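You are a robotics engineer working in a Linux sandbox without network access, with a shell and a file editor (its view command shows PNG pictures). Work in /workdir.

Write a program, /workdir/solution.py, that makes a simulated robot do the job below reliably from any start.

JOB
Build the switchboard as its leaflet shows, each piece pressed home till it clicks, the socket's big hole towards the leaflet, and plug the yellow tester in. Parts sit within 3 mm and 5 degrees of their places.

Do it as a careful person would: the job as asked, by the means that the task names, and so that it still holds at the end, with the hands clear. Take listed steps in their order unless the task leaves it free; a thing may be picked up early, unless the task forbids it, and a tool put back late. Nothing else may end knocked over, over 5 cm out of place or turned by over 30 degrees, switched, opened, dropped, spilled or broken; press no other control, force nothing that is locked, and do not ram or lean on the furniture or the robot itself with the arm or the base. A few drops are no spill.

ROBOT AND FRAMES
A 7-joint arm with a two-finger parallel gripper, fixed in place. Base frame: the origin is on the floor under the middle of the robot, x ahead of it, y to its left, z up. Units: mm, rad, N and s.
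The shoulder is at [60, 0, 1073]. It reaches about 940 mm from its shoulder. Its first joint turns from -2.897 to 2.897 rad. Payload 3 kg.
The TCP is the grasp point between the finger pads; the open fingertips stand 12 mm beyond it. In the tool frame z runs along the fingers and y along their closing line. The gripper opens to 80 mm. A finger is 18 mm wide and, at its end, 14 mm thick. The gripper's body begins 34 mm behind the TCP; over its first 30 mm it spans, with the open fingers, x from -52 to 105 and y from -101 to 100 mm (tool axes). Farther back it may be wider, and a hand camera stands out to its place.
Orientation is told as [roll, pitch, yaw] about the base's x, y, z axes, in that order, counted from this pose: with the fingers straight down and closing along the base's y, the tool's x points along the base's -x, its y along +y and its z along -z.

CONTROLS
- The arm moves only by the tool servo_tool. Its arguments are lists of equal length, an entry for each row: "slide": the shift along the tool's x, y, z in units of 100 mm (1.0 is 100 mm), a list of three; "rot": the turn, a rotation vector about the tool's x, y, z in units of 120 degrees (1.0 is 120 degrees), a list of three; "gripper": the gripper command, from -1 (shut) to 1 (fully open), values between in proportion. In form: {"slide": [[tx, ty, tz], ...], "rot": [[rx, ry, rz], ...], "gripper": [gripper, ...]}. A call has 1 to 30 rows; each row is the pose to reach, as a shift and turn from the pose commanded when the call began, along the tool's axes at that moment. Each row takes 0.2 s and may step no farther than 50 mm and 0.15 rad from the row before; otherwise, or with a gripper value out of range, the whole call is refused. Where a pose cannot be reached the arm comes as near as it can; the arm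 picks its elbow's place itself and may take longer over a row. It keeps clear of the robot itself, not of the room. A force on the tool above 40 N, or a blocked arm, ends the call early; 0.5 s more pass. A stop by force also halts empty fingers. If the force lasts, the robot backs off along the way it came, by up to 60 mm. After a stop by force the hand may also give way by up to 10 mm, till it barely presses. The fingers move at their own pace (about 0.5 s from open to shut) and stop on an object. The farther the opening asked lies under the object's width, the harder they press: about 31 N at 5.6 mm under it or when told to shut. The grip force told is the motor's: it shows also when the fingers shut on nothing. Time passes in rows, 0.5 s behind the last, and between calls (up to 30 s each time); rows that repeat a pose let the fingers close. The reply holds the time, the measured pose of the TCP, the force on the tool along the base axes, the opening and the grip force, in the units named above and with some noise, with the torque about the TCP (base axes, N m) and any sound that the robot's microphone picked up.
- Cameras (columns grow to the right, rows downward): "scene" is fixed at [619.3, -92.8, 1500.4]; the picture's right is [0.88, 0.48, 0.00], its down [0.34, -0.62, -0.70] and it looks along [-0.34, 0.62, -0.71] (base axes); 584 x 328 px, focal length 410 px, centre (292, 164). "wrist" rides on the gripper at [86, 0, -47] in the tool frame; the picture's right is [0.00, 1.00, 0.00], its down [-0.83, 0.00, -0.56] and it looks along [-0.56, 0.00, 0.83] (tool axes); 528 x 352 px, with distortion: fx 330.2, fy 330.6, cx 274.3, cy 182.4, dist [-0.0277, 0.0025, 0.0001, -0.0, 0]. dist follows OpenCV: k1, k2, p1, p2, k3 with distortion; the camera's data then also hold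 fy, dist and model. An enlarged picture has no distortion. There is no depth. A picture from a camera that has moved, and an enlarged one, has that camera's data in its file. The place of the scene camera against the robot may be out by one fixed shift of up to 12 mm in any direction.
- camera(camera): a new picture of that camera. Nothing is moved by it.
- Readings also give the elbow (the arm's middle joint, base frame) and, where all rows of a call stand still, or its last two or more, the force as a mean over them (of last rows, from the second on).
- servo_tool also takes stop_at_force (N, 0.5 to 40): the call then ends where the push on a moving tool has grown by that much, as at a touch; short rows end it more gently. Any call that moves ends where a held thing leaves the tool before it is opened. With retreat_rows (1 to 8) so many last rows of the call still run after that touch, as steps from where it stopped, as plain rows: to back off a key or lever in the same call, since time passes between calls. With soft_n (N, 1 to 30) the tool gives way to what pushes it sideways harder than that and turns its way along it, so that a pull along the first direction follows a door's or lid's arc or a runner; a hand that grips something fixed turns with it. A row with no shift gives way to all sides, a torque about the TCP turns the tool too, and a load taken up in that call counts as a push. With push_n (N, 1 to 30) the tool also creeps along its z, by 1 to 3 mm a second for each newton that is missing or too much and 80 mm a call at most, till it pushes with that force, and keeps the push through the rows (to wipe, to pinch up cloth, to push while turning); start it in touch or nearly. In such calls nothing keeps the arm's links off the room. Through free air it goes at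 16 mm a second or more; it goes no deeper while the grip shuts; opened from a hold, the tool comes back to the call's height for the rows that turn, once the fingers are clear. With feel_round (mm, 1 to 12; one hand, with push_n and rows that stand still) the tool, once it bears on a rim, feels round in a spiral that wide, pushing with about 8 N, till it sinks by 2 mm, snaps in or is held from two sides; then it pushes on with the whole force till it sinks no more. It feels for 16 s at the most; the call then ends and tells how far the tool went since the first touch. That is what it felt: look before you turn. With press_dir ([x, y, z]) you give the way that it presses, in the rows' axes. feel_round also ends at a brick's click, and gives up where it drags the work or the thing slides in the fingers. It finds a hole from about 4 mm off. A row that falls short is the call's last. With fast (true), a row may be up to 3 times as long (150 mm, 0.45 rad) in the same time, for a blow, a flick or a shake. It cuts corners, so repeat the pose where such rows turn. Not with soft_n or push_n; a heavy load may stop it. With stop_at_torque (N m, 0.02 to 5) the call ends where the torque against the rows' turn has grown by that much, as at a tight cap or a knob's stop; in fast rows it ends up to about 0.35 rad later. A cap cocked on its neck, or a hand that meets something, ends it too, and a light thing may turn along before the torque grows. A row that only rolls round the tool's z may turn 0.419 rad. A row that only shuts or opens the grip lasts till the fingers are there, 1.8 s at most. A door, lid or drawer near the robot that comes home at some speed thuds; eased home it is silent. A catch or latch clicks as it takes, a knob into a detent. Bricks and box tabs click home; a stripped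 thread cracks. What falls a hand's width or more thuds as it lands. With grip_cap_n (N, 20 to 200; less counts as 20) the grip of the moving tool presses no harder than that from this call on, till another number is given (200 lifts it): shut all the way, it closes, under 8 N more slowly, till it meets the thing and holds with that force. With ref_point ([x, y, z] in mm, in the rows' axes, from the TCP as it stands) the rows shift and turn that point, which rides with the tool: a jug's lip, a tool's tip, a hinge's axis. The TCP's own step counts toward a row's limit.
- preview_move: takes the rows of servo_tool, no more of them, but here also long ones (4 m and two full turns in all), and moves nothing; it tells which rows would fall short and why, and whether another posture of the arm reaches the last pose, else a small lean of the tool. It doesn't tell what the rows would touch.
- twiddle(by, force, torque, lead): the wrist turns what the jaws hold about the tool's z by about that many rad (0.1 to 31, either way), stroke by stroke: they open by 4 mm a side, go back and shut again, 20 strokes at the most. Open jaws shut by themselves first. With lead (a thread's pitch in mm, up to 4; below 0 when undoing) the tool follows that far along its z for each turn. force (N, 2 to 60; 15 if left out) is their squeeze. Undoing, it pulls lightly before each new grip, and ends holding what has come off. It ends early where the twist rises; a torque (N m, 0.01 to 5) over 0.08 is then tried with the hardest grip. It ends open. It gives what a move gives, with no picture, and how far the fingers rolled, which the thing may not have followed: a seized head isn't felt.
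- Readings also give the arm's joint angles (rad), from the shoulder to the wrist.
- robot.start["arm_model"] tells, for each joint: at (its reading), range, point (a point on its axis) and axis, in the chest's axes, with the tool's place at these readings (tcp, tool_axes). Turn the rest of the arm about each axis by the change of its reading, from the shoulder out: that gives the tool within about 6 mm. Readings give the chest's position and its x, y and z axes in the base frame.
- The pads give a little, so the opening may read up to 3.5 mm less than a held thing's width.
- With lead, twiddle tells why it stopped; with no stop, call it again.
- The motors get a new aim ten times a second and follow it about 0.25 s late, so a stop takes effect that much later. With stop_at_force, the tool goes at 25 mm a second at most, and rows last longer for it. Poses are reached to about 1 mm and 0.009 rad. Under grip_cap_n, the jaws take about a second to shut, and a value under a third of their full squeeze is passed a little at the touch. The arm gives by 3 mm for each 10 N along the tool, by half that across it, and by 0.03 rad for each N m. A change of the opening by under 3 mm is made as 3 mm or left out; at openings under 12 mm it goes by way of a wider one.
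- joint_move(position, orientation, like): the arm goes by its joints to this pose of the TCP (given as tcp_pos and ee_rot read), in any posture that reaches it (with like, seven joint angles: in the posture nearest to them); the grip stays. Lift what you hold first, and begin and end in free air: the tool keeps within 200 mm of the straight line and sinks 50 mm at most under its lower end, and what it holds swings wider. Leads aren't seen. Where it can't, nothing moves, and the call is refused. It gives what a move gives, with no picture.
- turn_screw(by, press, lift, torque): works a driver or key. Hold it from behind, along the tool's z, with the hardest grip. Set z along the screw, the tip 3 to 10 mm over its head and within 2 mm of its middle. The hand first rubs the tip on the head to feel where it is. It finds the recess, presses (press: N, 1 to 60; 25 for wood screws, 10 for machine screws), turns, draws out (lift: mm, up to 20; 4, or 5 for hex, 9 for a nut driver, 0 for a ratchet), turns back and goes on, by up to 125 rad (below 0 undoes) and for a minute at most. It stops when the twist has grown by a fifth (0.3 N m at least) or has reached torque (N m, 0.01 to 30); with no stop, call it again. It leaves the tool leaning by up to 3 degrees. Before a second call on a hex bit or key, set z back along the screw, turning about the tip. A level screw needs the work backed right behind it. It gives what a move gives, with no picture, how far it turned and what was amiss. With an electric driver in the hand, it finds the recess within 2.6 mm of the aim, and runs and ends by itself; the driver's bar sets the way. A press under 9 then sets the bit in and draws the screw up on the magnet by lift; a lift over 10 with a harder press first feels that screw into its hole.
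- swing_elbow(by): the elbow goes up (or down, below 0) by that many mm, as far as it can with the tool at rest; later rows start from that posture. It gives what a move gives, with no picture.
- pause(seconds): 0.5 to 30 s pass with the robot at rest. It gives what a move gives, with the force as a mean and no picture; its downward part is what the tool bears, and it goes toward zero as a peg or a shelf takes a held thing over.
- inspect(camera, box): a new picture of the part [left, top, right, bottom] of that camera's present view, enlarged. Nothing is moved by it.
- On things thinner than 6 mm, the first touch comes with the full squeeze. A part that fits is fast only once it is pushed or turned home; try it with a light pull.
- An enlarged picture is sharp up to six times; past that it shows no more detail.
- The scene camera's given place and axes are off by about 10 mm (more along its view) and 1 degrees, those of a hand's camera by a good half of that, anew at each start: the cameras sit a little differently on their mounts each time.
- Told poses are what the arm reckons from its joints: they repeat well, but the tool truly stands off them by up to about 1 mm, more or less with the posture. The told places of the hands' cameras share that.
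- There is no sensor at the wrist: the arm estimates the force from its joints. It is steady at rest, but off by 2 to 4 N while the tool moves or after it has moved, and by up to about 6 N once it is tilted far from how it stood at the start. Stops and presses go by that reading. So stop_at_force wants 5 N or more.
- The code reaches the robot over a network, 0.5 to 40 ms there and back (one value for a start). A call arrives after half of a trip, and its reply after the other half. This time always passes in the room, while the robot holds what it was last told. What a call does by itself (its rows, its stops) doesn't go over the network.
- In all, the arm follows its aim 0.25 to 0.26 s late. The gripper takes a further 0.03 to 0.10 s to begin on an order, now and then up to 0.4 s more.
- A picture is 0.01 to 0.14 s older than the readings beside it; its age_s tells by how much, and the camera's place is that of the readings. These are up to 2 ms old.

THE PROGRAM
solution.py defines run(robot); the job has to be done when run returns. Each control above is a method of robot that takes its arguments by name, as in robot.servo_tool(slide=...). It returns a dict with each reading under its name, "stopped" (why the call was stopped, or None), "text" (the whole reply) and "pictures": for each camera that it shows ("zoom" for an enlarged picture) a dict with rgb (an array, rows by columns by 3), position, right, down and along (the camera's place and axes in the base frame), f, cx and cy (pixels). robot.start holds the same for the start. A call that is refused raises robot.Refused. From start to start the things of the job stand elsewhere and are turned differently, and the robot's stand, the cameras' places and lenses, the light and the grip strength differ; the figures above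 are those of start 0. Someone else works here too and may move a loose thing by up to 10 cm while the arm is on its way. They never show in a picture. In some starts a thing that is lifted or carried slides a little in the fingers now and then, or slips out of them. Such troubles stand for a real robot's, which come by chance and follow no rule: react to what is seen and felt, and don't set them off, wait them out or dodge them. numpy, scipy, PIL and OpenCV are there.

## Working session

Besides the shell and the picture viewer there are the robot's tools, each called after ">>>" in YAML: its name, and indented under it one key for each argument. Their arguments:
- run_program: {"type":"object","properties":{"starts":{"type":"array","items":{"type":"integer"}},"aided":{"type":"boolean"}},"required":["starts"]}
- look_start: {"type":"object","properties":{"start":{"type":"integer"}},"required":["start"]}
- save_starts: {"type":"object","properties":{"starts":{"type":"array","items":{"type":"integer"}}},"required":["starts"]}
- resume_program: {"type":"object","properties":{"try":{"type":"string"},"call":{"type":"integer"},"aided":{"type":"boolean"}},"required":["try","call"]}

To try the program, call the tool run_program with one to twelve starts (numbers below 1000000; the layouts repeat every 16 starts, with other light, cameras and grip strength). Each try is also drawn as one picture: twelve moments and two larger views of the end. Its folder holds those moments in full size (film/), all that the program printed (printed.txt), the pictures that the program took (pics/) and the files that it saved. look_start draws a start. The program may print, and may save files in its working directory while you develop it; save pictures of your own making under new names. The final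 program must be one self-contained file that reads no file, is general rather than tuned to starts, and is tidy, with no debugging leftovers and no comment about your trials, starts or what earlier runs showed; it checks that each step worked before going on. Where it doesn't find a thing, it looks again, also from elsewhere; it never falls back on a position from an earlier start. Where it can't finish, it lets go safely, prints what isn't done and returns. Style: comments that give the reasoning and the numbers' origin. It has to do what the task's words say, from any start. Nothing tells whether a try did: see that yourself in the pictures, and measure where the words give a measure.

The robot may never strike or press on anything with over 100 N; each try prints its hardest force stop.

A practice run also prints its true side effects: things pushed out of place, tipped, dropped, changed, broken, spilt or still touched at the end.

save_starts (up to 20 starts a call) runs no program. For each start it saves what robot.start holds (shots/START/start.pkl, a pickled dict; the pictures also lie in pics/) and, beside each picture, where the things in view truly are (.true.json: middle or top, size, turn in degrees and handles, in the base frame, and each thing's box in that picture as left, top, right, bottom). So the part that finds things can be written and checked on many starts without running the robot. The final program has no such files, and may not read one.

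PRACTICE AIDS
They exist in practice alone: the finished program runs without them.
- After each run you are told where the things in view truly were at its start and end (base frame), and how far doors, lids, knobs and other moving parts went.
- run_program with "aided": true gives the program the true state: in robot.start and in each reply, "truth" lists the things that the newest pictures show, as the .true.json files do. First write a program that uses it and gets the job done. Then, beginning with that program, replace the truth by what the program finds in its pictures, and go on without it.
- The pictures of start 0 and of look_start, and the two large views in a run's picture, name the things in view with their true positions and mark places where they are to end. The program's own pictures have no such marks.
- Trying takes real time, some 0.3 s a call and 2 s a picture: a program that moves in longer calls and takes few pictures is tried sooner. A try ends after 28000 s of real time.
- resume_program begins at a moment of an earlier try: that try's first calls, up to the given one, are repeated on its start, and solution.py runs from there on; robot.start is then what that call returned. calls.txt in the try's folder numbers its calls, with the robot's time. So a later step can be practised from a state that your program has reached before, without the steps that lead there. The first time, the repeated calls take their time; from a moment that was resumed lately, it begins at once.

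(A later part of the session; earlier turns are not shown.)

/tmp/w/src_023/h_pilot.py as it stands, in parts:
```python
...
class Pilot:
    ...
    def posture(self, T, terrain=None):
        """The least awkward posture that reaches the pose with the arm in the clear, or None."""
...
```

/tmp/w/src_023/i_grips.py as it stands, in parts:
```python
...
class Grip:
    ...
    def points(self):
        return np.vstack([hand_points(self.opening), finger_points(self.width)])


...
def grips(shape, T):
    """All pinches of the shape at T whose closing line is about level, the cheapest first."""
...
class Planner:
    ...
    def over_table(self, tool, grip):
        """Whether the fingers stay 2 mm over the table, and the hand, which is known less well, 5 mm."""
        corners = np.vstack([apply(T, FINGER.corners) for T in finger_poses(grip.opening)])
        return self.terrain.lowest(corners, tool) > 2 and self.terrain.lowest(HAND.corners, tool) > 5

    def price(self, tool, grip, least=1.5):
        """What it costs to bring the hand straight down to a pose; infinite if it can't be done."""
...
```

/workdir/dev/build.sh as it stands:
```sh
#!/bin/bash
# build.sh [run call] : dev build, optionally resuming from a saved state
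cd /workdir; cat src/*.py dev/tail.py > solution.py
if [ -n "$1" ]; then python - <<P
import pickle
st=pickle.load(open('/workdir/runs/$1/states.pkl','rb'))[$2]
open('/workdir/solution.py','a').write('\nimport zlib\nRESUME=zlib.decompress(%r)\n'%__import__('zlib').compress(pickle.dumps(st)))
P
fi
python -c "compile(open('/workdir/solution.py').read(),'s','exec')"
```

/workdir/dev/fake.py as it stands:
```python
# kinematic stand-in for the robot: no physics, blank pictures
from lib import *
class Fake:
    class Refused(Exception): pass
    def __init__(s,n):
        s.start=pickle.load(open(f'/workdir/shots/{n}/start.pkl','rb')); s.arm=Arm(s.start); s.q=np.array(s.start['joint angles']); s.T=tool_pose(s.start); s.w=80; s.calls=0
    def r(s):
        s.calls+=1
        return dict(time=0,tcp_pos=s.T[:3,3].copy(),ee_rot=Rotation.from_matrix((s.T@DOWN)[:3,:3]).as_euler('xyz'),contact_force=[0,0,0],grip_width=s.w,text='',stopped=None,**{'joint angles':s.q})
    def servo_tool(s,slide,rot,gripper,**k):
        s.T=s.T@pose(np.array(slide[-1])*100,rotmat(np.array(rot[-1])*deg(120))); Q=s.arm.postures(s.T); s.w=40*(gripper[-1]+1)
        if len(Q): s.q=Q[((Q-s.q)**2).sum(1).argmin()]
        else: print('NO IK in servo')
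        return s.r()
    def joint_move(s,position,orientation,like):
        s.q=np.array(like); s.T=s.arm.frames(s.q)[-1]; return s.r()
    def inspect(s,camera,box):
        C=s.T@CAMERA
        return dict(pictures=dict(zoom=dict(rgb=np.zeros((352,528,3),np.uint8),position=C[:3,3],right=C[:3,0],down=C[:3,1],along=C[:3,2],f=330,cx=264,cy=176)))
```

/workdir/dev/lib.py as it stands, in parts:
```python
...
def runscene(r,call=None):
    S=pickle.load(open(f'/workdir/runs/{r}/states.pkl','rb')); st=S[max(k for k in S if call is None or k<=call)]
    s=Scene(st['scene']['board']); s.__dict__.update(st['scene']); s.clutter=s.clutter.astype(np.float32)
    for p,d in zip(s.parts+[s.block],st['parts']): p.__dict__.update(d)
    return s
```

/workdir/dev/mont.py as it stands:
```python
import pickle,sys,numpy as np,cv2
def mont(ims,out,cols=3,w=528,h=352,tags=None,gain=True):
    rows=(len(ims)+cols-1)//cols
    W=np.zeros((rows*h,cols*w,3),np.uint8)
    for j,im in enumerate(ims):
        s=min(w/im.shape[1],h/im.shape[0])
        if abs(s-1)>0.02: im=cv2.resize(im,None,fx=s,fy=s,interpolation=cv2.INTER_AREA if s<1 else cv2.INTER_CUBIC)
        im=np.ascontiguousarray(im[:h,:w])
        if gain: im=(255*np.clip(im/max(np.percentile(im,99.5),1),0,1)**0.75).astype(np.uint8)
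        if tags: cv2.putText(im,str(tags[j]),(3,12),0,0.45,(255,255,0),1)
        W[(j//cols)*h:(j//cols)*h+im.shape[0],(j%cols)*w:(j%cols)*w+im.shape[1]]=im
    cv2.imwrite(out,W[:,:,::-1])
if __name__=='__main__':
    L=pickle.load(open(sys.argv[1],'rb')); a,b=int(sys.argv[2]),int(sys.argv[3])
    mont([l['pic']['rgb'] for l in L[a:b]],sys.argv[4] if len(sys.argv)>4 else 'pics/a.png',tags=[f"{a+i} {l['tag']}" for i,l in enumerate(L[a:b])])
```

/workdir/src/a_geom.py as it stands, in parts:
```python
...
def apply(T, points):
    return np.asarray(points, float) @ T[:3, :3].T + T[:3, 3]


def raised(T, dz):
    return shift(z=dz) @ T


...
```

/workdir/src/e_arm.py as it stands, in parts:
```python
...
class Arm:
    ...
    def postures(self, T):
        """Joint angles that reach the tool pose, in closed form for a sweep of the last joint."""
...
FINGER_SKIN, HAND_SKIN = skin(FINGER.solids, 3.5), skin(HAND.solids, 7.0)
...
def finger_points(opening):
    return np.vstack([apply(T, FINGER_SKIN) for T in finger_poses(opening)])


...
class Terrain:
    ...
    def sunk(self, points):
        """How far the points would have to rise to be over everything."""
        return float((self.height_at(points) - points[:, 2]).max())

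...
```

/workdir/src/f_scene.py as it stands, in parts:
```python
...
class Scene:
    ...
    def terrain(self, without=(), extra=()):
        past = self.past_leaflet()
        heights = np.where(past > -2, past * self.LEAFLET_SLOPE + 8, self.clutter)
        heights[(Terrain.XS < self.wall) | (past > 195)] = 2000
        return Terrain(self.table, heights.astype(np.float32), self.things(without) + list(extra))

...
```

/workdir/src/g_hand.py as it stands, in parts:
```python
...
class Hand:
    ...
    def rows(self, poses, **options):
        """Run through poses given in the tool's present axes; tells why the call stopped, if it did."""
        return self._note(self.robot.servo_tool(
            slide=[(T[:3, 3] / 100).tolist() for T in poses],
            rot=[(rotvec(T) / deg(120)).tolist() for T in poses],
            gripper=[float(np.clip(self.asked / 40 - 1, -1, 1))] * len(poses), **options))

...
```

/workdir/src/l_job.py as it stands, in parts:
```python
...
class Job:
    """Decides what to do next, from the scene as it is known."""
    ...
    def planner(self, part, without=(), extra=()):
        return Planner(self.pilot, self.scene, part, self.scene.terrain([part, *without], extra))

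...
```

>>> run_program:
  starts: [74,75,76,77,78,79]

```text
start 74: the program ran to its end; ended at 1190 s after 828 calls; force stops 0; side effects: none; picture: runs/029_start74/film.png
truly, at the start (base frame, mm): module grid middle [734.0, 371.0, 737.0], turned 1.0 degrees; light switch middle [542.0, 172.0, 731.0], turned -26.0 degrees; light switch middle [555.0, 274.0, 731.0], turned -62.0 degrees; bell button middle [895.0, 177.0, 731.0], turned -89.0 degrees; circuit breaker middle [524.0, 65.0, 731.0], turned 52.0 degrees; pilot lamp module middle [681.0, 105.0, 731.0], turned 13.0 degrees; power switch middle [613.0, 180.0, 731.0], turned 156.0 degrees; three-pin module middle [898.0, 74.0, 735.0], turned -84.0 degrees; cover plate middle [658.0, -68.0, 729.0], turned -89.0 degrees; socket tester middle [895.0, 3.0, 747.0], turned -99.0 degrees; plunger middle [655.0, -390.0, 739.0], turned -90.0 degrees; plunger middle [655.0, -430.0, 739.0], turned -90.0 degrees; valve body middle [711.0, -270.0, 740.0], turned -90.0 degrees; red terminal cap middle [655.0, -475.0, 738.0], turned -90.0 degrees; small parts board middle [655.0, -475.0, 727.0], turned -90.0 degrees
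truly, at the end (base frame, mm): module grid middle [770.0, 145.0, 773.0], turned -90.0 degrees; light switch middle [770.0, 225.0, 772.0], turned -90.0 degrees; light switch middle [770.0, 202.0, 772.0], turned 90.0 degrees; bell button middle [770.0, 179.0, 771.0], turned -90.0 degrees; circuit breaker middle [770.0, 156.0, 771.0], turned 90.0 degrees; pilot lamp module middle [770.0, 134.0, 771.0], turned -90.0 degrees; power switch middle [770.0, 111.0, 773.0], turned 90.0 degrees; three-pin module middle [770.0, 77.0, 770.0], turned -90.0 degrees; cover plate middle [770.0, 145.0, 777.0], turned -90.0 degrees; socket tester middle [770.0, 77.0, 789.0], turned -90.0 degrees; pin block middle [895.0, 3.0, 731.0], turned -99.0 degrees; plate rest middle [734.0, 371.0, 727.0], turned -89.0 degrees; plate rest middle [771.0, -75.0, 723.0], turned -90.0 degrees; switchboard leaflet middle [1049.0, 113.0, 853.0], turned -91.0 degrees
Looking again: a move was stopped: the held thing left the tool; the commanded pose is now the measured one
Looking again: the tester is not properly in the fingers
The switchboard is built.

start 75: the program ran to its end; ended at 912 s after 633 calls; force stops 0; side effects: none; picture: runs/029_start75/film.png
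truly, at the start (base frame, mm): module grid middle [330.0, 711.0, 737.0], turned 46.0 degrees; light switch middle [406.0, 482.0, 731.0], turned -134.0 degrees; light switch middle [480.0, 738.0, 731.0], turned -153.0 degrees; bell button middle [477.0, 405.0, 731.0], turned 87.0 degrees; circuit breaker middle [305.0, 415.0, 731.0], turned 24.0 degrees; pilot lamp module middle [316.0, 517.0, 731.0], turned -12.0 degrees; power switch middle [413.0, 342.0, 731.0], turned -103.0 degrees; three-pin module middle [537.0, 639.0, 735.0], turned 164.0 degrees; cover plate middle [652.0, 292.0, 730.0], turned 47.0 degrees; socket tester middle [442.0, 673.0, 741.0], turned -28.0 degrees; valve body middle [729.0, 206.0, 740.0], turned -45.0 degrees
truly, at the end (base frame, mm): module grid middle [477.0, 541.0, 773.0], turned -45.0 degrees; light switch middle [437.0, 581.0, 773.0], turned 134.0 degrees; light switch middle [421.0, 598.0, 772.0], turned 135.0 degrees; bell button middle [453.0, 565.0, 772.0], turned 135.0 degrees; circuit breaker middle [469.0, 549.0, 772.0], turned 135.0 degrees; pilot lamp module middle [486.0, 533.0, 772.0], turned -45.0 degrees; power switch middle [502.0, 517.0, 772.0], turned -45.0 degrees; three-pin module middle [526.0, 493.0, 770.0], turned -45.0 degrees; cover plate middle [477.0, 541.0, 777.0], turned -45.0 degrees; socket tester middle [526.0, 493.0, 789.0], turned -45.0 degrees; pin block middle [622.0, 559.0, 731.0], turned -45.0 degrees; switchboard leaflet middle [659.0, 755.0, 853.0], turned -45.0 degrees; plate rest middle [632.0, 386.0, 723.0], turned -45.0 degrees; plate rest middle [330.0, 711.0, 727.0], turned -44.0 degrees; diaphragm middle [778.0, 304.0, 728.0], turned -45.0 degrees; plunger guide middle [827.0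, 354.0, 746.0], turned -45.0 degrees
The switchboard is built.

start 76: the program ran to its end; ended at 912 s after 647 calls; force stops 0; side effects: none; picture: runs/029_start76/film.png
truly, at the start (base frame, mm): module grid middle [558.0, 453.0, 737.0], turned 9.0 degrees; light switch middle [548.0, 149.0, 731.0], turned -100.0 degrees; light switch middle [475.0, 326.0, 731.0], turned -37.0 degrees; bell button middle [548.0, 334.0, 731.0], turned -127.0 degrees; circuit breaker middle [514.0, 250.0, 731.0], turned 109.0 degrees; pilot lamp module middle [469.0, 88.0, 731.0], turned 58.0 degrees; power switch middle [796.0, 387.0, 731.0], turned -34.0 degrees; three-pin module middle [756.0, 229.0, 735.0], turned -70.0 degrees; cover plate middle [651.0, -11.0, 729.0], turned -8.0 degrees; socket tester middle [792.0, 144.0, 747.0], turned -81.0 degrees
truly, at the end (base frame, mm): module grid middle [670.0, 245.0, 773.0], turned -90.0 degrees; light switch middle [670.0, 325.0, 772.0], turned -90.0 degrees; light switch middle [671.0, 302.0, 772.0], turned -90.0 degrees; bell button middle [671.0, 279.0, 771.0], turned -90.0 degrees; circuit breaker middle [671.0, 256.0, 771.0], turned 90.0 degrees; pilot lamp module middle [671.0, 233.0, 771.0], turned 90.0 degrees; power switch middle [670.0, 210.0, 772.0], turned -90.0 degrees; three-pin module middle [670.0, 176.0, 770.0], turned -90.0 degrees; cover plate middle [670.0, 245.0, 777.0], turned 90.0 degrees; socket tester middle [670.0, 176.0, 789.0], turned -90.0 degrees; pin block middle [792.0, 144.0, 731.0], turned -81.0 degrees; switchboard leaflet middle [941.0, 279.0, 853.0], turned -91.0 degrees; plate rest middle [684.0, 19.0, 723.0], turned -93.0 degrees; plate rest middle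 [558.0, 453.0, 727.0], turned -81.0 degrees
The switchboard is built.

start 77: the program ran to its end; ended at 928 s after 651 calls; force stops 1, the hardest at 40 N; side effects: none; picture: runs/029_start77/film.png
truly, at the start (base frame, mm): light switch middle [498.0, 183.0, 731.0], turned 76.0 degrees; light switch middle [771.0, 422.0, 737.0], turned -83.0 degrees; bell button middle [778.0, 330.0, 731.0], turned -87.0 degrees; circuit breaker middle [563.0, 319.0, 731.0], turned -10.0 degrees; pilot lamp module middle [580.0, 402.0, 731.0], turned 177.0 degrees; power switch middle [401.0, 275.0, 731.0], turned -171.0 degrees; three-pin module middle [758.0, 269.0, 735.0], turned 176.0 degrees; cover plate middle [626.0, 67.0, 732.0], turned 5.0 degrees; socket tester middle [748.0, 193.0, 747.0], turned -90.0 degrees; plate rest middle [626.0, 67.0, 723.0], turned -85.0 degrees; valve body middle [611.0, -120.0, 740.0], turned -90.0 degrees; diaphragm middle [715.0, -85.0, 728.0], turned -90.0 degrees; pin block middle [748.0, 193.0, 731.0], turned -90.0 degrees; plunger middle [555.0, -240.0, 739.0], turned -90.0 degrees
truly, at the end (base frame, mm): module grid middle [670.0, 295.0, 773.0], turned -90.0 degrees; light switch middle [671.0, 352.0, 772.0], turned 90.0 degrees; light switch middle [670.0, 375.0, 772.0], turned -90.0 degrees; bell button middle [671.0, 329.0, 771.0], turned -90.0 degrees; circuit breaker middle [671.0, 306.0, 771.0], turned -90.0 degrees; pilot lamp module middle [671.0, 283.0, 771.0], turned -90.0 degrees; power switch middle [671.0, 261.0, 772.0], turned -90.0 degrees; three-pin module middle [670.0, 226.0, 770.0], turned -90.0 degrees; cover plate middle [670.0, 295.0, 777.0], turned -90.0 degrees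; socket tester middle [670.0, 226.0, 789.0], turned -90.0 degrees; pin block middle [748.0, 193.0, 731.0], turned -90.0 degrees; switchboard leaflet middle [945.0, 277.0, 853.0], turned -92.0 degrees; plate rest middle [626.0, 67.0, 723.0], turned -85.0 degrees; plate rest middle [659.0, 532.0, 727.0], turned -90.0 degrees
The switchboard is built.

start 78: the program ran to its end; ended at 1134 s after 764 calls; force stops 0; side effects: none; picture: runs/029_start78/film.png
truly, at the start (base frame, mm): module grid middle [593.0, 419.0, 737.0], turned 4.0 degrees; light switch middle [587.0, 129.0, 731.0], turned 116.0 degrees; light switch middle [759.0, 379.0, 737.0], turned -90.0 degrees; bell button middle [752.0, 241.0, 731.0], turned -67.0 degrees; circuit breaker middle [443.0, 175.0, 731.0], turned 161.0 degrees; pilot lamp module middle [567.0, 241.0, 731.0], turned 31.0 degrees; power switch middle [816.0, 240.0, 731.0], turned -7.0 degrees; three-pin module middle [781.0, 172.0, 735.0], turned 176.0 degrees; cover plate middle [662.0, -56.0, 729.0], turned 2.0 degrees; socket tester middle [503.0, 92.0, 741.0], turned -19.0 degrees; valve body middle [611.0, -220.0, 740.0], turned -90.0 degrees; plunger middle [555.0, -340.0, 739.0], turned -90.0 degrees; plate rest middle [670.0, -25.0, 723.0], turned -90.0 degrees; plunger middle [555.0, -380.0, 739.0], turned -90.0 degrees; diaphragm middle [715.0, -185.0, 728.0], turned -90.0 degrees; diaphragm middle [715.0, -245.0, 728.0], turned -90.0 degrees
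truly, at the end (base frame, mm): module grid middle [670.0, 195.0, 773.0], turned -90.0 degrees; light switch middle [670.0, 275.0, 772.0], turned -90.0 degrees; light switch middle [670.0, 252.0, 772.0], turned -90.0 degrees; bell button middle [670.0, 229.0, 771.0], turned -90.0 degrees; circuit breaker middle [670.0, 206.0, 772.0], turned -90.0 degrees; pilot lamp module middle [670.0, 184.0, 772.0], turned 90.0 degrees; power switch middle [670.0, 161.0, 772.0], turned 90.0 degrees; three-pin module middle [670.0, 127.0, 770.0], turned -90.0 degrees; cover plate middle [670.0, 195.0, 777.0], turned 90.0 degrees; socket tester middle [670.0, 127.0, 789.0], turned -90.0 degrees; pin block middle [785.0, 105.0, 731.0], turned -90.0 degrees; switchboard leaflet middle [941.0, 190.0, 853.0], turned -90.0 degrees; plate rest middle [670.0, -23.0, 723.0], turned -90.0 degrees; plate rest middle [593.0, 419.0, 727.0], turned -86.0 degrees
Looking again: a move was stopped: the held thing left the tool; the commanded pose is now the measured one
Looking again: the bell button met something on its way to the table
Looking again: a move was stopped: stopped in row 2: the held thing left the tool; the commanded pose is now the measured one
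The switchboard is built.

start 79: the program ran to its end; ended at 2084 s after 1014 calls; force stops 0; side effects: none; picture: runs/029_start79/film.png
truly, at the start (base frame, mm): module grid middle [237.0, 722.0, 737.0], turned 54.0 degrees; light switch middle [291.0, 509.0, 731.0], turned -140.0 degrees; light switch middle [424.0, 764.0, 731.0], turned 114.0 degrees; bell button middle [243.0, 576.0, 731.0], turned 122.0 degrees; circuit breaker middle [127.0, 582.0, 731.0], turned 29.0 degrees; pilot lamp module middle [328.0, 574.0, 731.0], turned -29.0 degrees; power switch middle [398.0, 471.0, 731.0], turned -39.0 degrees; three-pin module middle [499.0, 674.0, 735.0], turned -28.0 degrees; cover plate middle [587.0, 424.0, 729.0], turned -137.0 degrees; socket tester middle [366.0, 375.0, 741.0], turned 11.0 degrees
truly, at the end (base frame, mm): module grid middle [407.0, 612.0, 773.0], turned -45.0 degrees; light switch middle [291.0, 509.0, 731.0], turned -140.0 degrees; light switch middle [433.0, 722.0, 737.0], turned -29.0 degrees; bell button middle [243.0, 576.0, 731.0], turned 122.0 degrees; circuit breaker middle [127.0, 582.0, 731.0], turned 29.0 degrees; pilot lamp module middle [265.0, 406.0, 731.0], turned -81.0 degrees; power switch middle [395.0, 278.0, 737.0], turned -20.0 degrees; three-pin module middle [181.0, 491.0, 735.0], turned -20.0 degrees; cover plate middle [587.0, 424.0, 729.0], turned -137.0 degrees; socket tester middle [366.0, 375.0, 741.0], turned 11.0 degrees; plate rest middle [562.0, 456.0, 723.0], turned -45.0 degrees; plate rest middle [237.0, 722.0, 727.0], turned -36.0 degrees; pin block middle [552.0, 629.0, 731.0], turned -45.0 degrees; switchboard leaflet middle [602.0, 800.0, 853.0], turned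 -45.0 degrees; valve body middle [658.0, 277.0, 740.0], turned -45.0 degrees; diaphragm middle [707.0, 375.0, 728.0], turned -45.0 degrees
Looking again: the first light switch is not properly in the fingers
Looking again: there is no way to take the first light switch
Looking again: there is no way to take the first light switch
Looking again: there is no way to take the first light switch
Looking again: there is no way to take the first light switch
Looking again: there is no way to take the first light switch
Looking again: there is no way to take the first light switch
Looking again: there is no way to take the first light switch
Looking again: there is no way to take the first light switch
Looking again: there is no way to take the first light switch
Looking again: there is no way to take the first light switch
Looking again: the first light switch is not to be seen
Looking again: there is no way to take the first light switch
Looking again: there is no way to take the first light switch
Looking again: there is no way to take the first light switch
Not done: first light switch, second light switch, bell button, circuit breaker, pilot lamp, power switch, socket, cover, tester
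```

View /workdir/runs/029_start79/film.png

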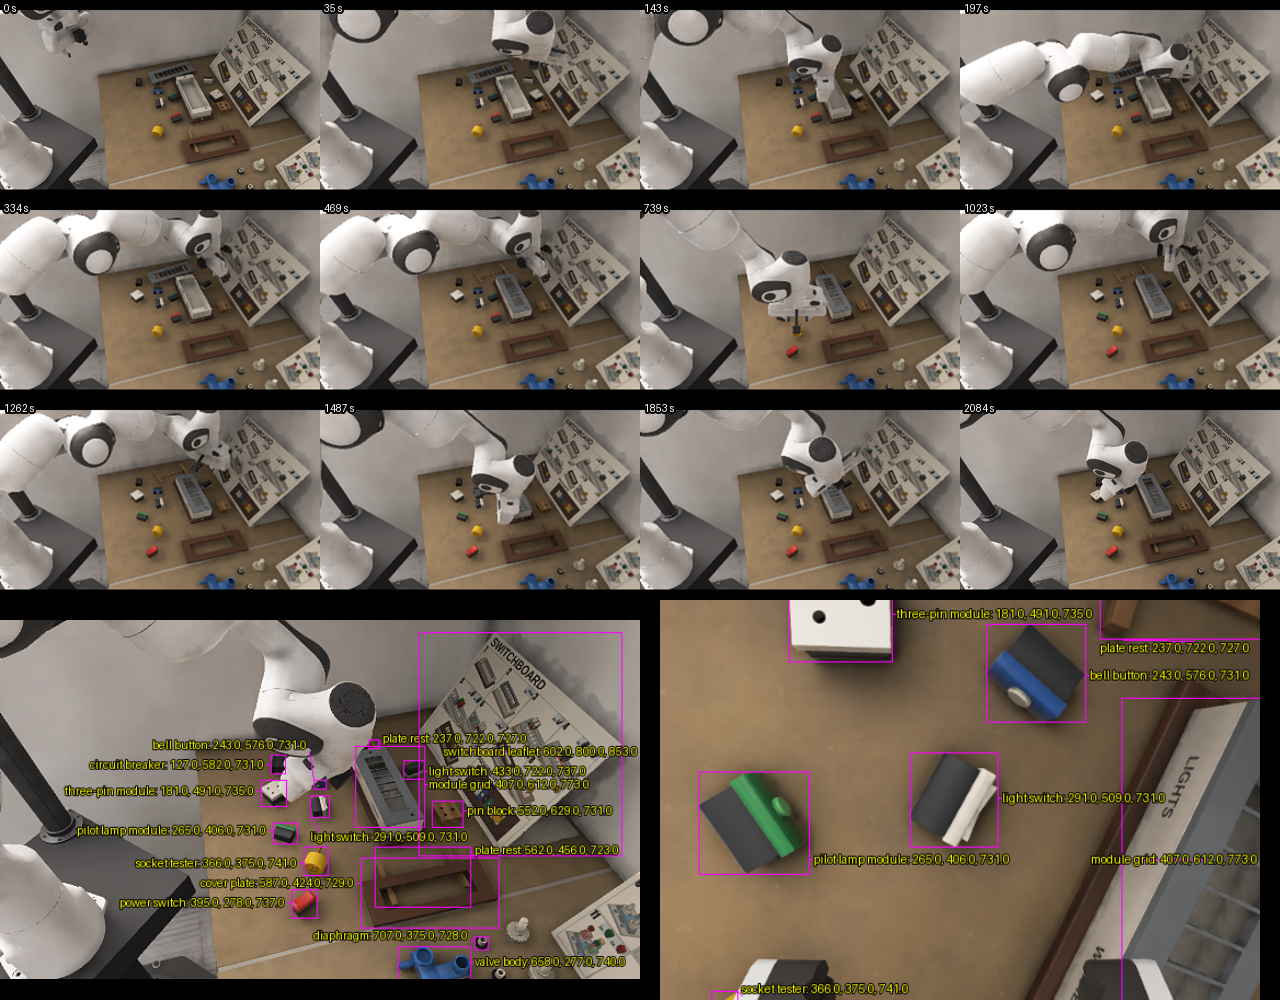

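```bash
cd /workdir; ls runs/029_start79 runs/029_start79/film; ls runs/029_start79/pics | wc -l; grep -n -v -E "joint_move|inspect" runs/029_start79/calls.txt | cut -c1-200 | head -20
```

```text
runs/029_start79:
calls.txt
film
film.png
pics
printed.txt
solution.py

runs/029_start79/film:
00_0s.png
01_35s.png
02_143s.png
03_197s.png
04_334s.png
05_469s.png
06_739s.png
07_1023s.png
08_1262s.png
09_1487s.png
10_1853s.png
11_2084s.png
434
1:1 3.9 s servo_tool
29:29 36.4 s servo_tool
32:32 41.8 s servo_tool
33:33 45.0 s servo_tool
34:34 46.1 s servo_tool
35:35 47.3 s servo_tool
72:72 159.5 s servo_tool
75:75 162.5 s servo_tool
76:76 163.3 s servo_tool
77:77 164.0 s servo_tool
78:78 164.7 s servo_tool
79:79 167.7 s servo_tool
80:80 168.6 s servo_tool
81:81 170.6 s servo_tool
82:82 171.7 s servo_tool
86:86 177.5 s servo_tool
88:88 178.4 s servo_tool
89:89 179.1 s servo_tool
90:90 179.8 s servo_tool
91:91 182.7 s servo_tool
```

```bash
cd /workdir; ls runs/029_start79/pics | grep png | tr '\n' ' ' | cut -c1-3500; dev/build.sh
```

```text
000_scene.png 000_wrist.png 005_zoom.png 009_zoom.png 013_zoom.png 017_zoom.png 020_zoom.png 025_zoom.png 028_zoom.png 031_zoom.png 034_zoom.png 051_zoom.png 057_zoom.png 060_zoom.png 065_zoom.png 071_zoom.png 074_zoom.png 079_zoom.png 082_zoom.png 086_zoom.png 090_zoom.png 1005_zoom.png 1012_zoom.png 1015_zoom.png 1020_zoom.png 1023_zoom.png 1027_zoom.png 1030_zoom.png 1036_zoom.png 1041_zoom.png 1044_zoom.png 1048_zoom.png 1053_zoom.png 105_zoom.png 1061_zoom.png 1066_zoom.png 1071_zoom.png 1074_zoom.png 119_zoom.png 133_zoom.png 136_zoom.png 140_zoom.png 144_zoom.png 147_zoom.png 149_zoom.png 156_zoom.png 161_zoom.png 165_zoom.png 169_zoom.png 174_zoom.png 177_zoom.png 182_zoom.png 188_zoom.png 197_zoom.png 203_zoom.png 220_zoom.png 235_zoom.png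 238_zoom.png 242_zoom.png 245_zoom.png 249_zoom.png 251_zoom.png 258_zoom.png 263_zoom.png 266_zoom.png 271_zoom.png 276_zoom.png 285_zoom.png 292_zoom.png 298_zoom.png 303_zoom.png 306_zoom.png 309_zoom.png 312_zoom.png 319_zoom.png 324_zoom.png 327_zoom.png 332_zoom.png 335_zoom.png 337_zoom.png 343_zoom.png 355_zoom.png 368_zoom.png 378_zoom.png 392_zoom.png 405_zoom.png 415_zoom.png 418_zoom.png 423_zoom.png 426_zoom.png 429_zoom.png 431_zoom.png 438_zoom.png 443_zoom.png 446_zoom.png 450_zoom.png 455_zoom.png 464_zoom.png 471_zoom.png 476_zoom.png 482_zoom.png 485_zoom.png 488_zoom.png 491_zoom.png 497_zoom.png 502_zoom.png 505_zoom.png 510_zoom.png 515_zoom.png 523_zoom.png 530_zoom.png 533_zoom.png 538_zoom.png 541_zoom.png 544_zoom.png 546_zoom.png 552_zoom.png 557_zoom.png 561_zoom.png 565_zoom.png 570_zoom.png 578_zoom.png 586_zoom.png 591_zoom.png 596_zoom.png 599_zoom.png 602_zoom.png 605_zoom.png 611_zoom.png 617_zoom.png 620_zoom.png 623_zoom.png 626_zoom.png 628_zoom.png 633_zoom.png 637_zoom.png 641_zoom.png 643_zoom.png 646_zoom.png 654_zoom.png 659_zoom.png 664_zoom.png 667_zoom.png 671_zoom.png 676_zoom.png 679_zoom.png 683_zoom.png 688_zoom.png 697_zoom.png 704_zoom.png 708_zoom.png 712_zoom.png 714_zoom.png 717_zoom.png 720_zoom.png 726_zoom.png 731_zoom.png 734_zoom.png 737_zoom.png 742_zoom.png 745_zoom.png 749_zoom.png 754_zoom.png 763_zoom.png 770_zoom.png 773_zoom.png 777_zoom.png 780_zoom.png 783_zoom.png 785_zoom.png 791_zoom.png 796_zoom.png 799_zoom.png 804_zoom.png 809_zoom.png 817_zoom.png 824_zoom.png 829_zoom.png 834_zoom.png 837_zoom.png 840_zoom.png 843_zoom.png 850_zoom.png 855_zoom.png 858_zoom.png 864_zoom.png 866_zoom.png 868_zoom.png 876_zoom.png 880_zoom.png 885_zoom.png 887_zoom.png 890_zoom.png 898_zoom.png 902_zoom.png 907_zoom.png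 910_zoom.png 914_zoom.png 919_zoom.png 923_zoom.png 927_zoom.png 932_zoom.png 940_zoom.png 947_zoom.png 951_zoom.png 955_zoom.png 957_zoom.png 960_zoom.png 963_zoom.png 969_zoom.png 974_zoom.png 977_zoom.png 980_zoom.png 985_zoom.png 988_zoom.png 992_zoom.png 997_zoom.png 
```

>>> run_program:
  starts: [79]

```text
start 79: the program ran to its end; ended at 3932 s after 1684 calls; force stops 0; side effects: none; picture: runs/030_start79/film.png
truly, at the start (base frame, mm): module grid middle [237.0, 722.0, 737.0], turned 54.0 degrees; light switch middle [291.0, 509.0, 731.0], turned -140.0 degrees; light switch middle [424.0, 764.0, 731.0], turned 114.0 degrees; bell button middle [243.0, 576.0, 731.0], turned 122.0 degrees; circuit breaker middle [127.0, 582.0, 731.0], turned 29.0 degrees; pilot lamp module middle [328.0, 574.0, 731.0], turned -29.0 degrees; power switch middle [398.0, 471.0, 731.0], turned -39.0 degrees; three-pin module middle [499.0, 674.0, 735.0], turned -28.0 degrees; cover plate middle [587.0, 424.0, 729.0], turned -137.0 degrees; socket tester middle [366.0, 375.0, 741.0], turned 11.0 degrees
truly, at the end (base frame, mm): module grid middle [407.0, 612.0, 773.0], turned -45.0 degrees; light switch middle [291.0, 509.0, 731.0], turned -140.0 degrees; light switch middle [423.0, 767.0, 731.0], turned 114.0 degrees; bell button middle [243.0, 576.0, 731.0], turned 122.0 degrees; circuit breaker middle [127.0, 582.0, 731.0], turned 29.0 degrees; pilot lamp module middle [328.0, 574.0, 731.0], turned -29.0 degrees; power switch middle [398.0, 471.0, 731.0], turned -39.0 degrees; three-pin module middle [181.0, 491.0, 735.0], turned -20.0 degrees; cover plate middle [587.0, 424.0, 729.0], turned -137.0 degrees; socket tester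 middle [366.0, 375.0, 741.0], turned 11.0 degrees; switchboard leaflet middle [602.0, 800.0, 853.0], turned -45.0 degrees; plate rest middle [237.0, 722.0, 727.0], turned -36.0 degrees; pin block middle [552.0, 629.0, 731.0], turned -45.0 degrees; plate rest middle [562.0, 456.0, 723.0], turned -45.0 degrees
Looking again: there is no way to take the first light switch
Looking again: there is no way to take the first light switch
Looking again: there is no way to take the first light switch
Looking again: there is no way to take the first light switch
Looking again: there is no way to take the first light switch
Looking again: there is no way to take the first light switch
Looking again: there is no way to take the first light switch
Looking again: there is no way to take the first light switch
Looking again: there is no way to take the first light switch
Looking again: there is no way to take the first light switch
Looking again: there is no way to take the first light switch
Looking again: there is no way to take the first light switch
Looking again: there is no way to take the first light switch
Looking again: there is no way to take the first light switch
Looking again: there is no way to take the first light switch
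Looking again: there is no way to take the first light switch
Looking again: there is no way to take the first light switch
Looking again: there is no way to take the first light switch
Looking again: there is no way to take the first light switch
Looking again: there is no way to take the first light switch
Looking again: there is no way to take the first light switch
Looking again: there is no way to take the first light switch
Looking again: there is no way to take the first light switch
Looking again: there is no way to take the first light switch
Looking again: there is no way to take the first light switch
Looking again: there is no way to take the first light switch
Looking again: there is no way to take the first light switch
Looking again: there is no way to take the first light switch
Looking again: there is no way to take the first light switch
Looking again: there is no way to take the first light switch
Looking again: there is no way to take the first light switch
Looking again: there is no way to take the first light switch
Looking again: there is no way to take the first light switch
Not done: first light switch, second light switch, bell button, circuit breaker, pilot lamp, power switch, socket, cover, tester
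```

```bash
cd /workdir; cut -c1-170 runs/030_start79/verbose.txt | head -130; tail -3 runs/030_start79/verbose.txt
```

```text
33 p8  feel short [-0.5  0.1  6.6] STOP
49 p11  examine tester [ 139. -197.   21.] tilt 90 1.1mm 4.7d
60 p14  examine circuit breaker [-177. -218.   11.] tilt 86 1.5mm 1.3d
60 p14 MAP missing []
60 p14 --- state
71 p17  examine first light switch [-95. 120.  10.] tilt 86 0.9mm 2.4d
71 p17 --- state
71 p17 SHOVE first light switch [-95. 120.  10.] tilt 86 top [ 39. -10.   0.]
74 p17  feel short [0.5 0.7 4.6] STOP
88 p20  examine first light switch [-98. 122.  10.] tilt 85 24.0mm 179.9d
88 p20 --- state
88 p20 PICK socket [ 22. 110.  15.] tilt 1 x w45 l14 d16 o52
91 p21  confirm 0.7mm 1.6d sup 0.89 share 0.72 
98 p21  w 44.1
98 p21 LAY [ -75. -245.    0.]
104 p22  inhand [-0.   0.  -0.1] [-0.   0.1  0.1] sup 0.89
108 p22  feel short [-0.2  0.   2. ] STOP
110 p22 --- state
110 p22 PICK grid [-198.  -42.   17.] tilt 0 x w48 l0 d5 o52
115 p23  confirm 0.3mm 0.1d sup 0.90 share 0.78 
122 p23  w 47.0
122 p23 MOUNT
131 p24  inhand [-0.3 -0.  -0.1] [-0.  -0.5 -0.1] sup 0.72 [-0.3  0.   0. ] 0.71
135 p24  feel short [-0.2  0.4  2.4] STOP
136 p24  HEARD  snap
137 p24  press ['soft_n'] [-0.4 -0.2 -1.4] z 12.4 clicks 1
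139 p24 --- state
139 p24 PRINT Looking again: there is no way to take the first light switch
139 p24 BACKOUT
172 p33  examine tester [ 139. -197.   21.] tilt 90 0.8mm 4.4d
172 p33 MAP missing []
172 p33 --- state
183 p36  examine first light switch [-98. 122.  11.] tilt 87 0.8mm 2.5d
183 p36 --- state
183 p36 PRINT Looking again: there is no way to take the first light switch
183 p36 BACKOUT
219 p45  examine tester [ 139. -197.   21.] tilt 90 0.4mm 2.1d
219 p45 MAP missing []
219 p45 --- state
230 p48  examine first light switch [-98. 122.  11.] tilt 87 0.8mm 1.4d
230 p48 --- state
230 p48 PRINT Looking again: there is no way to take the first light switch
230 p48 BACKOUT
266 p57  examine tester [ 139. -197.   22.] tilt 90 0.5mm 3.5d
266 p57 MAP missing []
266 p57 --- state
277 p60  examine first light switch [-98. 122.  11.] tilt 86 1.4mm 0.6d
277 p60 --- state
277 p60 PRINT Looking again: there is no way to take the first light switch
277 p60 BACKOUT
313 p69  examine tester [ 139. -197.   21.] tilt 90 0.8mm 5.2d
325 p72  examine pilot lamp [-29. -82.  11.] tilt 87 1.1mm 179.8d
325 p72 MAP missing []
325 p72 --- state
335 p75  examine first light switch [-98. 122.  10.] tilt 86 1.0mm 179.8d
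335 p75 --- state
335 p75 PRINT Looking again: there is no way to take the first light switch
335 p75 BACKOUT
371 p84  examine tester [ 139. -197.   22.] tilt 90 0.6mm 7.8d
371 p84 MAP missing []
371 p84 --- state
381 p87  examine first light switch [-98. 122.  10.] tilt 86 2.5mm 2.0d
381 p87 --- state
381 p87 PRINT Looking again: there is no way to take the first light switch
381 p87 BACKOUT
417 p96  examine tester [ 139. -196.   21.] tilt 90 0.8mm 2.6d
417 p96 MAP missing []
417 p96 --- state
427 p99  examine first light switch [-98. 122.  11.] tilt 86 1.2mm 1.6d
427 p99 --- state
427 p99 PRINT Looking again: there is no way to take the first light switch
427 p99 BACKOUT
463 p108  examine tester [ 139. -197.   21.] tilt 90 1.0mm 8.8d
463 p108 MAP missing []
463 p108 --- state
473 p111  examine first light switch [-99. 121.  11.] tilt 86 1.2mm 2.0d
473 p111 --- state
473 p111 PRINT Looking again: there is no way to take the first light switch
473 p111 BACKOUT
509 p120  examine tester [ 139. -197.   21.] tilt 90 1.1mm 1.3d
509 p120 MAP missing []
509 p120 --- state
520 p123  examine first light switch [-98. 121.  11.] tilt 87 3.4mm 2.3d
520 p123 --- state
520 p123 PRINT Looking again: there is no way to take the first light switch
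520 p123 BACKOUT
556 p132  examine tester [ 139. -197.   21.] tilt 90 0.6mm 2.7d
556 p132 MAP missing []
556 p132 --- state
566 p135  examine first light switch [-98. 122.  10.] tilt 87 2.2mm 179.9d
566 p135 --- state
566 p135 PRINT Looking again: there is no way to take the first light switch
566 p135 BACKOUT
602 p144  examine tester [ 139. -197.   21.] tilt 90 0.6mm 2.4d
602 p144 MAP missing []
602 p144 --- state
613 p147  examine first light switch [-99. 122.  10.] tilt 86 0.6mm 2.2d
613 p147 --- state
613 p147 PRINT Looking again: there is no way to take the first light switch
613 p147 BACKOUT
649 p156  examine tester [ 139. -197.   22.] tilt 90 1.0mm 4.5d
649 p156 MAP missing []
649 p156 --- state
660 p159  examine first light switch [-98. 122.  10.] tilt 85 0.4mm 1.3d
660 p159 --- state
660 p159 PRINT Looking again: there is no way to take the first light switch
660 p159 BACKOUT
696 p168  examine tester [ 139. -197.   21.] tilt 90 0.9mm 2.6d
696 p168 MAP missing []
696 p168 --- state
707 p171  examine first light switch [-98. 122.  10.] tilt 85 0.6mm 1.0d
707 p171 --- state
707 p171 PRINT Looking again: there is no way to take the first light switch
707 p171 BACKOUT
743 p180  examine tester [ 139. -197.   22.] tilt 90 0.9mm 3.1d
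743 p180 MAP missing []
743 p180 --- state
753 p183  examine first light switch [-98. 122.  11.] tilt 86 0.6mm 1.4d
753 p183 --- state
753 p183 PRINT Looking again: there is no way to take the first light switch
753 p183 BACKOUT
789 p192  examine tester [ 139. -197.   22.] tilt 90 1.2mm 3.2d
789 p192 MAP missing []
789 p192 --- state
799 p195  examine first light switch [-98. 122.  10.] tilt 85 0.8mm 0.6d
799 p195 --- state
799 p195 PRINT Looking again: there is no way to take the first light switch
799 p195 BACKOUT
835 p204  examine tester [ 140. -197.   22.] tilt 90 1.3mm 5.6d
835 p204 MAP missing []
1683 p423 BACKOUT
1684 p423 PRINT Not done: first light switch, second light switch, bell button, circuit breaker, pilot lamp, power switch, socket, cover, tester
1684 p423 peak MB 810 cpu 1975
```

```bash
cd /workdir; cat dev/lib.py; cat dev/t_plan.py; cat dev/ov.py; ls dev
```

```text
import glob,sys,pickle,json,os
sys.path.insert(0,'/workdir/dev')
for f in sorted(glob.glob('/workdir/src/*.py')): exec(compile(open(f).read(),f,'exec'))
from mont import mont
np.set_printoptions(precision=3,suppress=True,linewidth=170)
def overlay(v,things,k=1,others=()):
    im=(255*np.clip(v.rgb/max(np.percentile(v.rgb,99.5),1),0,1)**0.75).astype(np.uint8)
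    if k!=1: im=cv2.resize(im,None,fx=k,fy=k,interpolation=cv2.INTER_CUBIC)
    im=np.ascontiguousarray(im)
    for s,T in things:
        i=seen_edges(v,s,T,[t for t in things if t[1] is not T]+list(others))
        h=s.tangents[i]*s.lengths[i,None]*0.25
        for a,b in zip(v.project(apply(T,s.points[i]-h)),v.project(apply(T,s.points[i]+h))):
            cv2.line(im,tuple((((a+.5)*k-.5)*16).astype(int).tolist()),tuple((((b+.5)*k-.5)*16).astype(int).tolist()),(255,0,255),1,cv2.LINE_AA,4)
    return im
PAL=np.array([(150,150,0),(255,150,80),(140,50,30),(30,30,30),(255,255,255),(0,0,255),(0,200,0),(255,0,0),(255,255,0),(255,0,255)],np.float32)
def classes(v): return np.einsum('kij,kc->ijc',np.array(v.odds[:10]),PAL).astype(np.uint8)
def crop(v,things,p,r=45,size=220,others=()):
    im=overlay(v,things,3,others); c=(v.project(np.array(p))+.5)*3; h=r*float(v.scale(np.array(p)))*3
    M=np.array([[size/2/h,0,size/2-c[0]*size/2/h],[0,size/2/h,size/2-c[1]*size/2/h]])
    return cv2.warpAffine(im,M,(size,size),flags=cv2.INTER_LINEAR)
def runlog(r):
    if r not in runlog.cache: runlog.cache.clear(); runlog.cache[r]=runlog0(r)
    return runlog.cache[r]
runlog.cache={}
def runlog0(r):
    L=pickle.load(open(f'/workdir/runs/{r}/log.pkl','rb')); out=[]
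    for e in L:
        lens=Lens(); lens.error=L[-1]['lens'].copy(); lens.freeze()
        v=View(e['pic'],lens,[(FINGER,e['T']@T) for T in finger_poses(e['opening'])]); v.e=e; out.append(v)
    return out
def runscene(r,call=None):
    S=pickle.load(open(f'/workdir/runs/{r}/states.pkl','rb')); st=S[max(k for k in S if call is None or k<=call)]
    s=Scene(st['scene']['board']); s.__dict__.update(st['scene']); s.clutter=s.clutter.astype(np.float32)
    for p,d in zip(s.parts+[s.block],st['parts']): p.__dict__.update(d)
    return s
from fake import *
from data import *
import time
sel=[int(a) for a in sys.argv[1:] if a.isdigit()]
def scene_of(r):
    n,views,B,lens=load(r); S=Scene(B); S.wall,S.leaflet,S.skew,S.clutter,S.rest=pickle.load(open(r+'/room.pkl','rb'))
    S.edge=-421; tr=[(nm,T) for nm,T,_ in true_poses(r)]
    for p,(nm,T) in zip(S.parts+[S.block],pickle.load(open(r+'/found.pkl','rb'))):
        p.T=T
        if T is None or (p.shape is TESTER and n in (3,25)): p.T=dict(tr).get(nm)
    S.infer_block(); return n,S
def show(m): g=m.grip; return f"{m.part.name[:3]}:{'M' if m.mounts else 'L' if m.goal[2,2]<.9 else 'U'}{'z' if g.closing[2] else ''}{np.degrees(g.lean):.0f}/{m.cost:.0f} "
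if __name__=='__main__':
  for r in RUNS:
    if sel and int(r.split('start')[1]) not in sel: continue
    n,S=scene_of(r); J=Job(Fake(n)); J.eyes.scene=S; t0=time.time(); out=[f'{n}: ']
    def carry(m):
        m.part.T=m.goal if m.mounts else landed(m.part.shape,m.goal,S.table[2,3]); m.part.mounted=m.mounts
        if not m.mounts or m.cost>4.5: out.append(show(m))
    def shove(v): v.part.T=pose(v.way)@v.part.T; v.part.shoves+=1; out.append(f'{v.part.name[:3]}:{"DRAG" if v.on_top else "PUSH"}{(v.way@S.board[:3,:3])[:2].round()} ')
    J.carry_out=carry; J.handler.shove=shove
    for p in S.parts: p.examined=True
    try:
        for k in range(26):
            if all(p.mounted for p in S.parts): break
            J.next_step()()
        else: out.append('**LOOP**')
    except Trouble as t: out.append('**'+str(t))
    print(''.join(out),round(time.time()-t0),flush=True)
import sys,glob,cv2,numpy as np
fs=sorted(glob.glob(sys.argv[1]+'/ov_*.jpg')); a=sys.argv[2:]
cols=4; w=440
if a and a[0].startswith('c'): cols=int(a[0][1:]); w=min(528,1760//cols); a=a[1:]
if a: fs=[f for f in fs if any((int(x.split('-')[0])<=int(f[-7:-4])<=int(x.split('-')[-1])) for x in a)]
ims=[cv2.putText(cv2.resize(cv2.imread(f),(w,w*2//3),interpolation=cv2.INTER_AREA),f[-7:-4],(w-36,14),0,0.5,(0,255,255),1) for f in fs]
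while len(ims)%cols: ims.append(np.zeros_like(ims[0]))
cv2.imwrite('/tmp/a.png',np.vstack([np.hstack(ims[k:k+cols]) for k in range(0,len(ims),cols)]))
base0.py
build.sh
cal1.py
cal2.py
cal7.pkl
data.py
e
ed.py
exp1.py
fake.py
final.sh
inject.py
kin0.py
lib.py
maps.py
metro.py
mont.py
ov.py
showlog.py
stats.py
survey1.py
survey2.py
t_box.py
t_drop.py
t_drop2.py
t_find.py
t_hand.py
t_hand2.py
t_ik.py
t_mcal.py
t_plan.py
t_roll.py
t_roll2.py
t_scene.py
t_tcal.py
t_tester.py
tail.py
tri.py
truth.py
```

```bash
cd /workdir; for r in 027_start63 022_start47; do echo $r; grep -E "PICK|SHOVE|LAY|examine|PRINT" runs/$r/verbose.txt | cut -c1-150 | head -24; done; cat dev/fake.py; python dev/ov.py runs/030_start79 c3 15-20
```

```text
027_start63
51 p11  examine tester [ 139. -197.   21.] tilt 90 0.6mm 1.2d
62 p14  examine circuit breaker [-177. -219.   11.] tilt 85 1.5mm 3.1d
62 p14 PICK socket [ 22. 109.  16.] tilt 2 x w45 l-14 d16 o52
73 p15 LAY [ -75. -245.   -0.]
85 p16 PICK first light switch [-95. 120.  11.] tilt 84 y w45 l-30 d6.5 o59
99 p17 LAY [  43. -242.    2.]
110 p18 PICK grid [-198.  -42.   17.] tilt 0 x w48 l0 d5 o52
142 p20 PICK first light switch [  43. -242.   17.] tilt 0 y w45 l0 d13 o59
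176 p22 PICK second light switch [  -9. -155.   10.] tilt 84 y w45 l40 d10 o59
188 p23 PRINT Looking again: the second light switch is caught, or has slipped
222 p32  examine tester [ 139. -197.   22.] tilt 90 1.1mm 1.6d
233 p35  examine second light switch [ -14. -142.   10.] tilt 86 0.7mm 1.6d
244 p38  examine circuit breaker [-177. -219.   11.] tilt 85 6.7mm 14.3d
244 p38 PICK second light switch [ -14. -142.   10.] tilt 86 y w45 l0 d19 o59
254 p39 LAY [   8. -231.   10.]
262 p40 PICK second light switch [  15. -215.   11.] tilt 86 y w45 l-14 d16 o59
276 p41 LAY [  14. -212.    2.]
289 p42 PICK second light switch [  14. -211.   17.] tilt 0 y w45 l0 d10 o59
319 p44 PICK bell button [ -91. -142.   10.] tilt 86 y w45 l-26 d19 o59
331 p45 LAY [  14. -212.    2.]
341 p46 PICK bell button [  14. -211.   17.] tilt 0 y w45 l0 d10 o59
379 p48 PICK circuit breaker [-177. -219.   11.] tilt 85 y w45 l7 d19 o59
391 p49 LAY [-175. -201.   10.]
398 p50 PRINT Looking again: the circuit breaker met something on its way to the table
022_start47
54 p11  examine tester [ 140. -196.   22.] tilt 89 0.6mm 2.2d
63 p14  examine circuit breaker [-177. -218.   11.] tilt 84 0.6mm 179.3d
75 p17  examine first light switch [-95. 120.  10.] tilt 86 0.3mm 1.4d
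75 p17 SHOVE first light switch [-95. 120.  10.] tilt 86 top [ 39. -10.   0.]
92 p20  examine first light switch [-93. 119.  10.] tilt 84 2.7mm 180.0d
92 p20 SHOVE first light switch [-93. 119.  10.] tilt 84 top [19. -5.  0.]
109 p23  examine first light switch [-93. 119.  10.] tilt 85 12.1mm 179.9d
109 p23 PICK socket [ 22. 110.  15.] tilt 1 x w45 l14 d13 o52
119 p24 LAY [ -75. -245.    0.]
131 p25 PICK first light switch [-93. 119.  10.] tilt 85 y w45 l-30 d6.5 o59
145 p26 LAY [  43. -242.    2.]
156 p27 PICK grid [-198.  -42.   16.] tilt 0 x w48 l0 d5 o52
186 p29 PICK first light switch [  43. -242.   18.] tilt 0 y w45 l0 d6.5 o59
214 p31 PICK second light switch [  -9. -154.   11.] tilt 85 y w45 l40 d10 o59
227 p32 LAY [  13. -188.    2.]
239 p33 PICK second light switch [  13. -189.   18.] tilt 0 y w45 l0 d6.5 o59
271 p35 PICK bell button [ -91. -141.   11.] tilt 86 y w45 l-26 d19 o59
283 p36 LAY [  13. -182.    2.]
295 p37 PICK bell button [  13. -181.   18.] tilt 0 y w45 l0 d6.5 o59
322 p39 PICK circuit breaker [-177. -218.   11.] tilt 84 y w45 l-14 d19 o59
335 p40 LAY [  14. -212.    2.]
335 p40 PRINT Looking again: there is no free way for the arm
336 p40 PRINT Looking again: there is no free way for the arm
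388 p49  examine tester [ 140. -196.   22.] tilt 88 1.4mm 1.2d
# kinematic stand-in for the robot: no physics, blank pictures
from lib import *
class Fake:
    class Refused(Exception): pass
    def __init__(s,n):
        s.start=pickle.load(open(f'/workdir/shots/{n}/start.pkl','rb')); s.arm=Arm(s.start); s.q=np.array(s.start['joint angles']); s.T=tool_pose(s.start); s.w=80; s.calls=0
    def r(s):
        s.calls+=1
        return dict(time=0,tcp_pos=s.T[:3,3].copy(),ee_rot=Rotation.from_matrix((s.T@DOWN)[:3,:3]).as_euler('xyz'),contact_force=[0,0,0],grip_width=s.w,text='',stopped=None,**{'joint angles':s.q})
    def servo_tool(s,slide,rot,gripper,**k):
        s.T=s.T@pose(np.array(slide[-1])*100,rotmat(np.array(rot[-1])*deg(120))); Q=s.arm.postures(s.T); s.w=40*(gripper[-1]+1)
        if len(Q): s.q=Q[((Q-s.q)**2).sum(1).argmin()]
        else: print('NO IK in servo')
        return s.r()
    def joint_move(s,position,orientation,like):
        s.q=np.array(like); s.T=s.arm.frames(s.q)[-1]; return s.r()
    def inspect(s,camera,box):
        C=s.T@CAMERA
        return dict(pictures=dict(zoom=dict(rgb=np.zeros((352,528,3),np.uint8),position=C[:3,3],right=C[:3,0],down=C[:3,1],along=C[:3,2],f=330,cx=264,cy=176)))
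```

View /tmp/a.png

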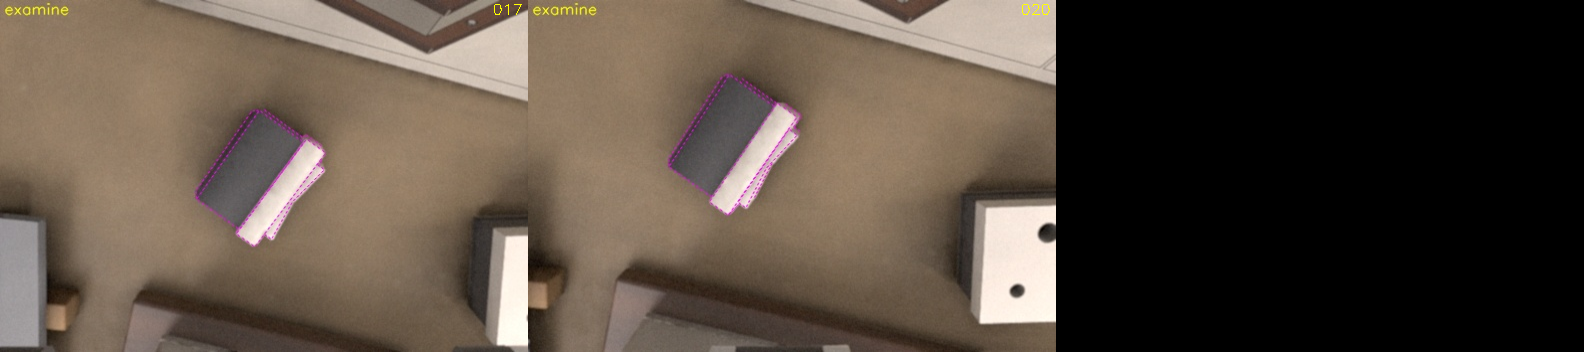

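```bash
cd /workdir; ls shots | tr '\n' ' '; cat > dev/t_why.py <<'P'
from fake import *
import time
def job_at(r,call,n=None):
    n=int(r.split('start')[1]) if n is None else n
    S=runscene(r,call); J=Job(Fake(n)); J.eyes.scene=S; J.eyes.ready=True; return J,S
def why(J,part,T=None,top=12):
    P=J.planner(part); T=part.T if T is None else T; rows=[]
    for g in grips(part.shape,T):
        tool=g.tool(T)
        if not P.over_table(tool,g): continue
        room=P.terrain.room(g.points(),tool); Q=P.pilot.arm.postures(tool); Q2=P.pilot.arm.postures(raised(tool,50))
        rows.append((room,len(Q),len(Q2),P.pilot.posture(tool,P.terrain) is not None,'xyz'[np.abs(g.closing).argmax()],int(g.closing.sum()),round(np.degrees(g.lean)),g.depth,round(g.opening),round(g.cost,1),round(P.terrain.sunk(apply(tool,HAND_SKIN)),1),round(P.terrain.sunk(apply(tool,finger_points(g.opening))),1),round(P.price(tool,g),1)))
    return rows
P

```

```text
0 1 10 11 12 13 14 15 16 17 18 19 2 20 21 22 23 24 25 26 27 28 29 3 30 31 32 33 34 35 36 37 38 39 4 40 41 42 43 44 45 46 47 48 49 5 50 51 52 53 54 55 6 7 8 9 
```

>>> save_starts:
  starts: [79,63]

```text
shots/79: start.pkl, pics/000_scene.true.json, pics/000_wrist.true.json
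shots/63: start.pkl, pics/000_scene.true.json, pics/000_wrist.true.json
```

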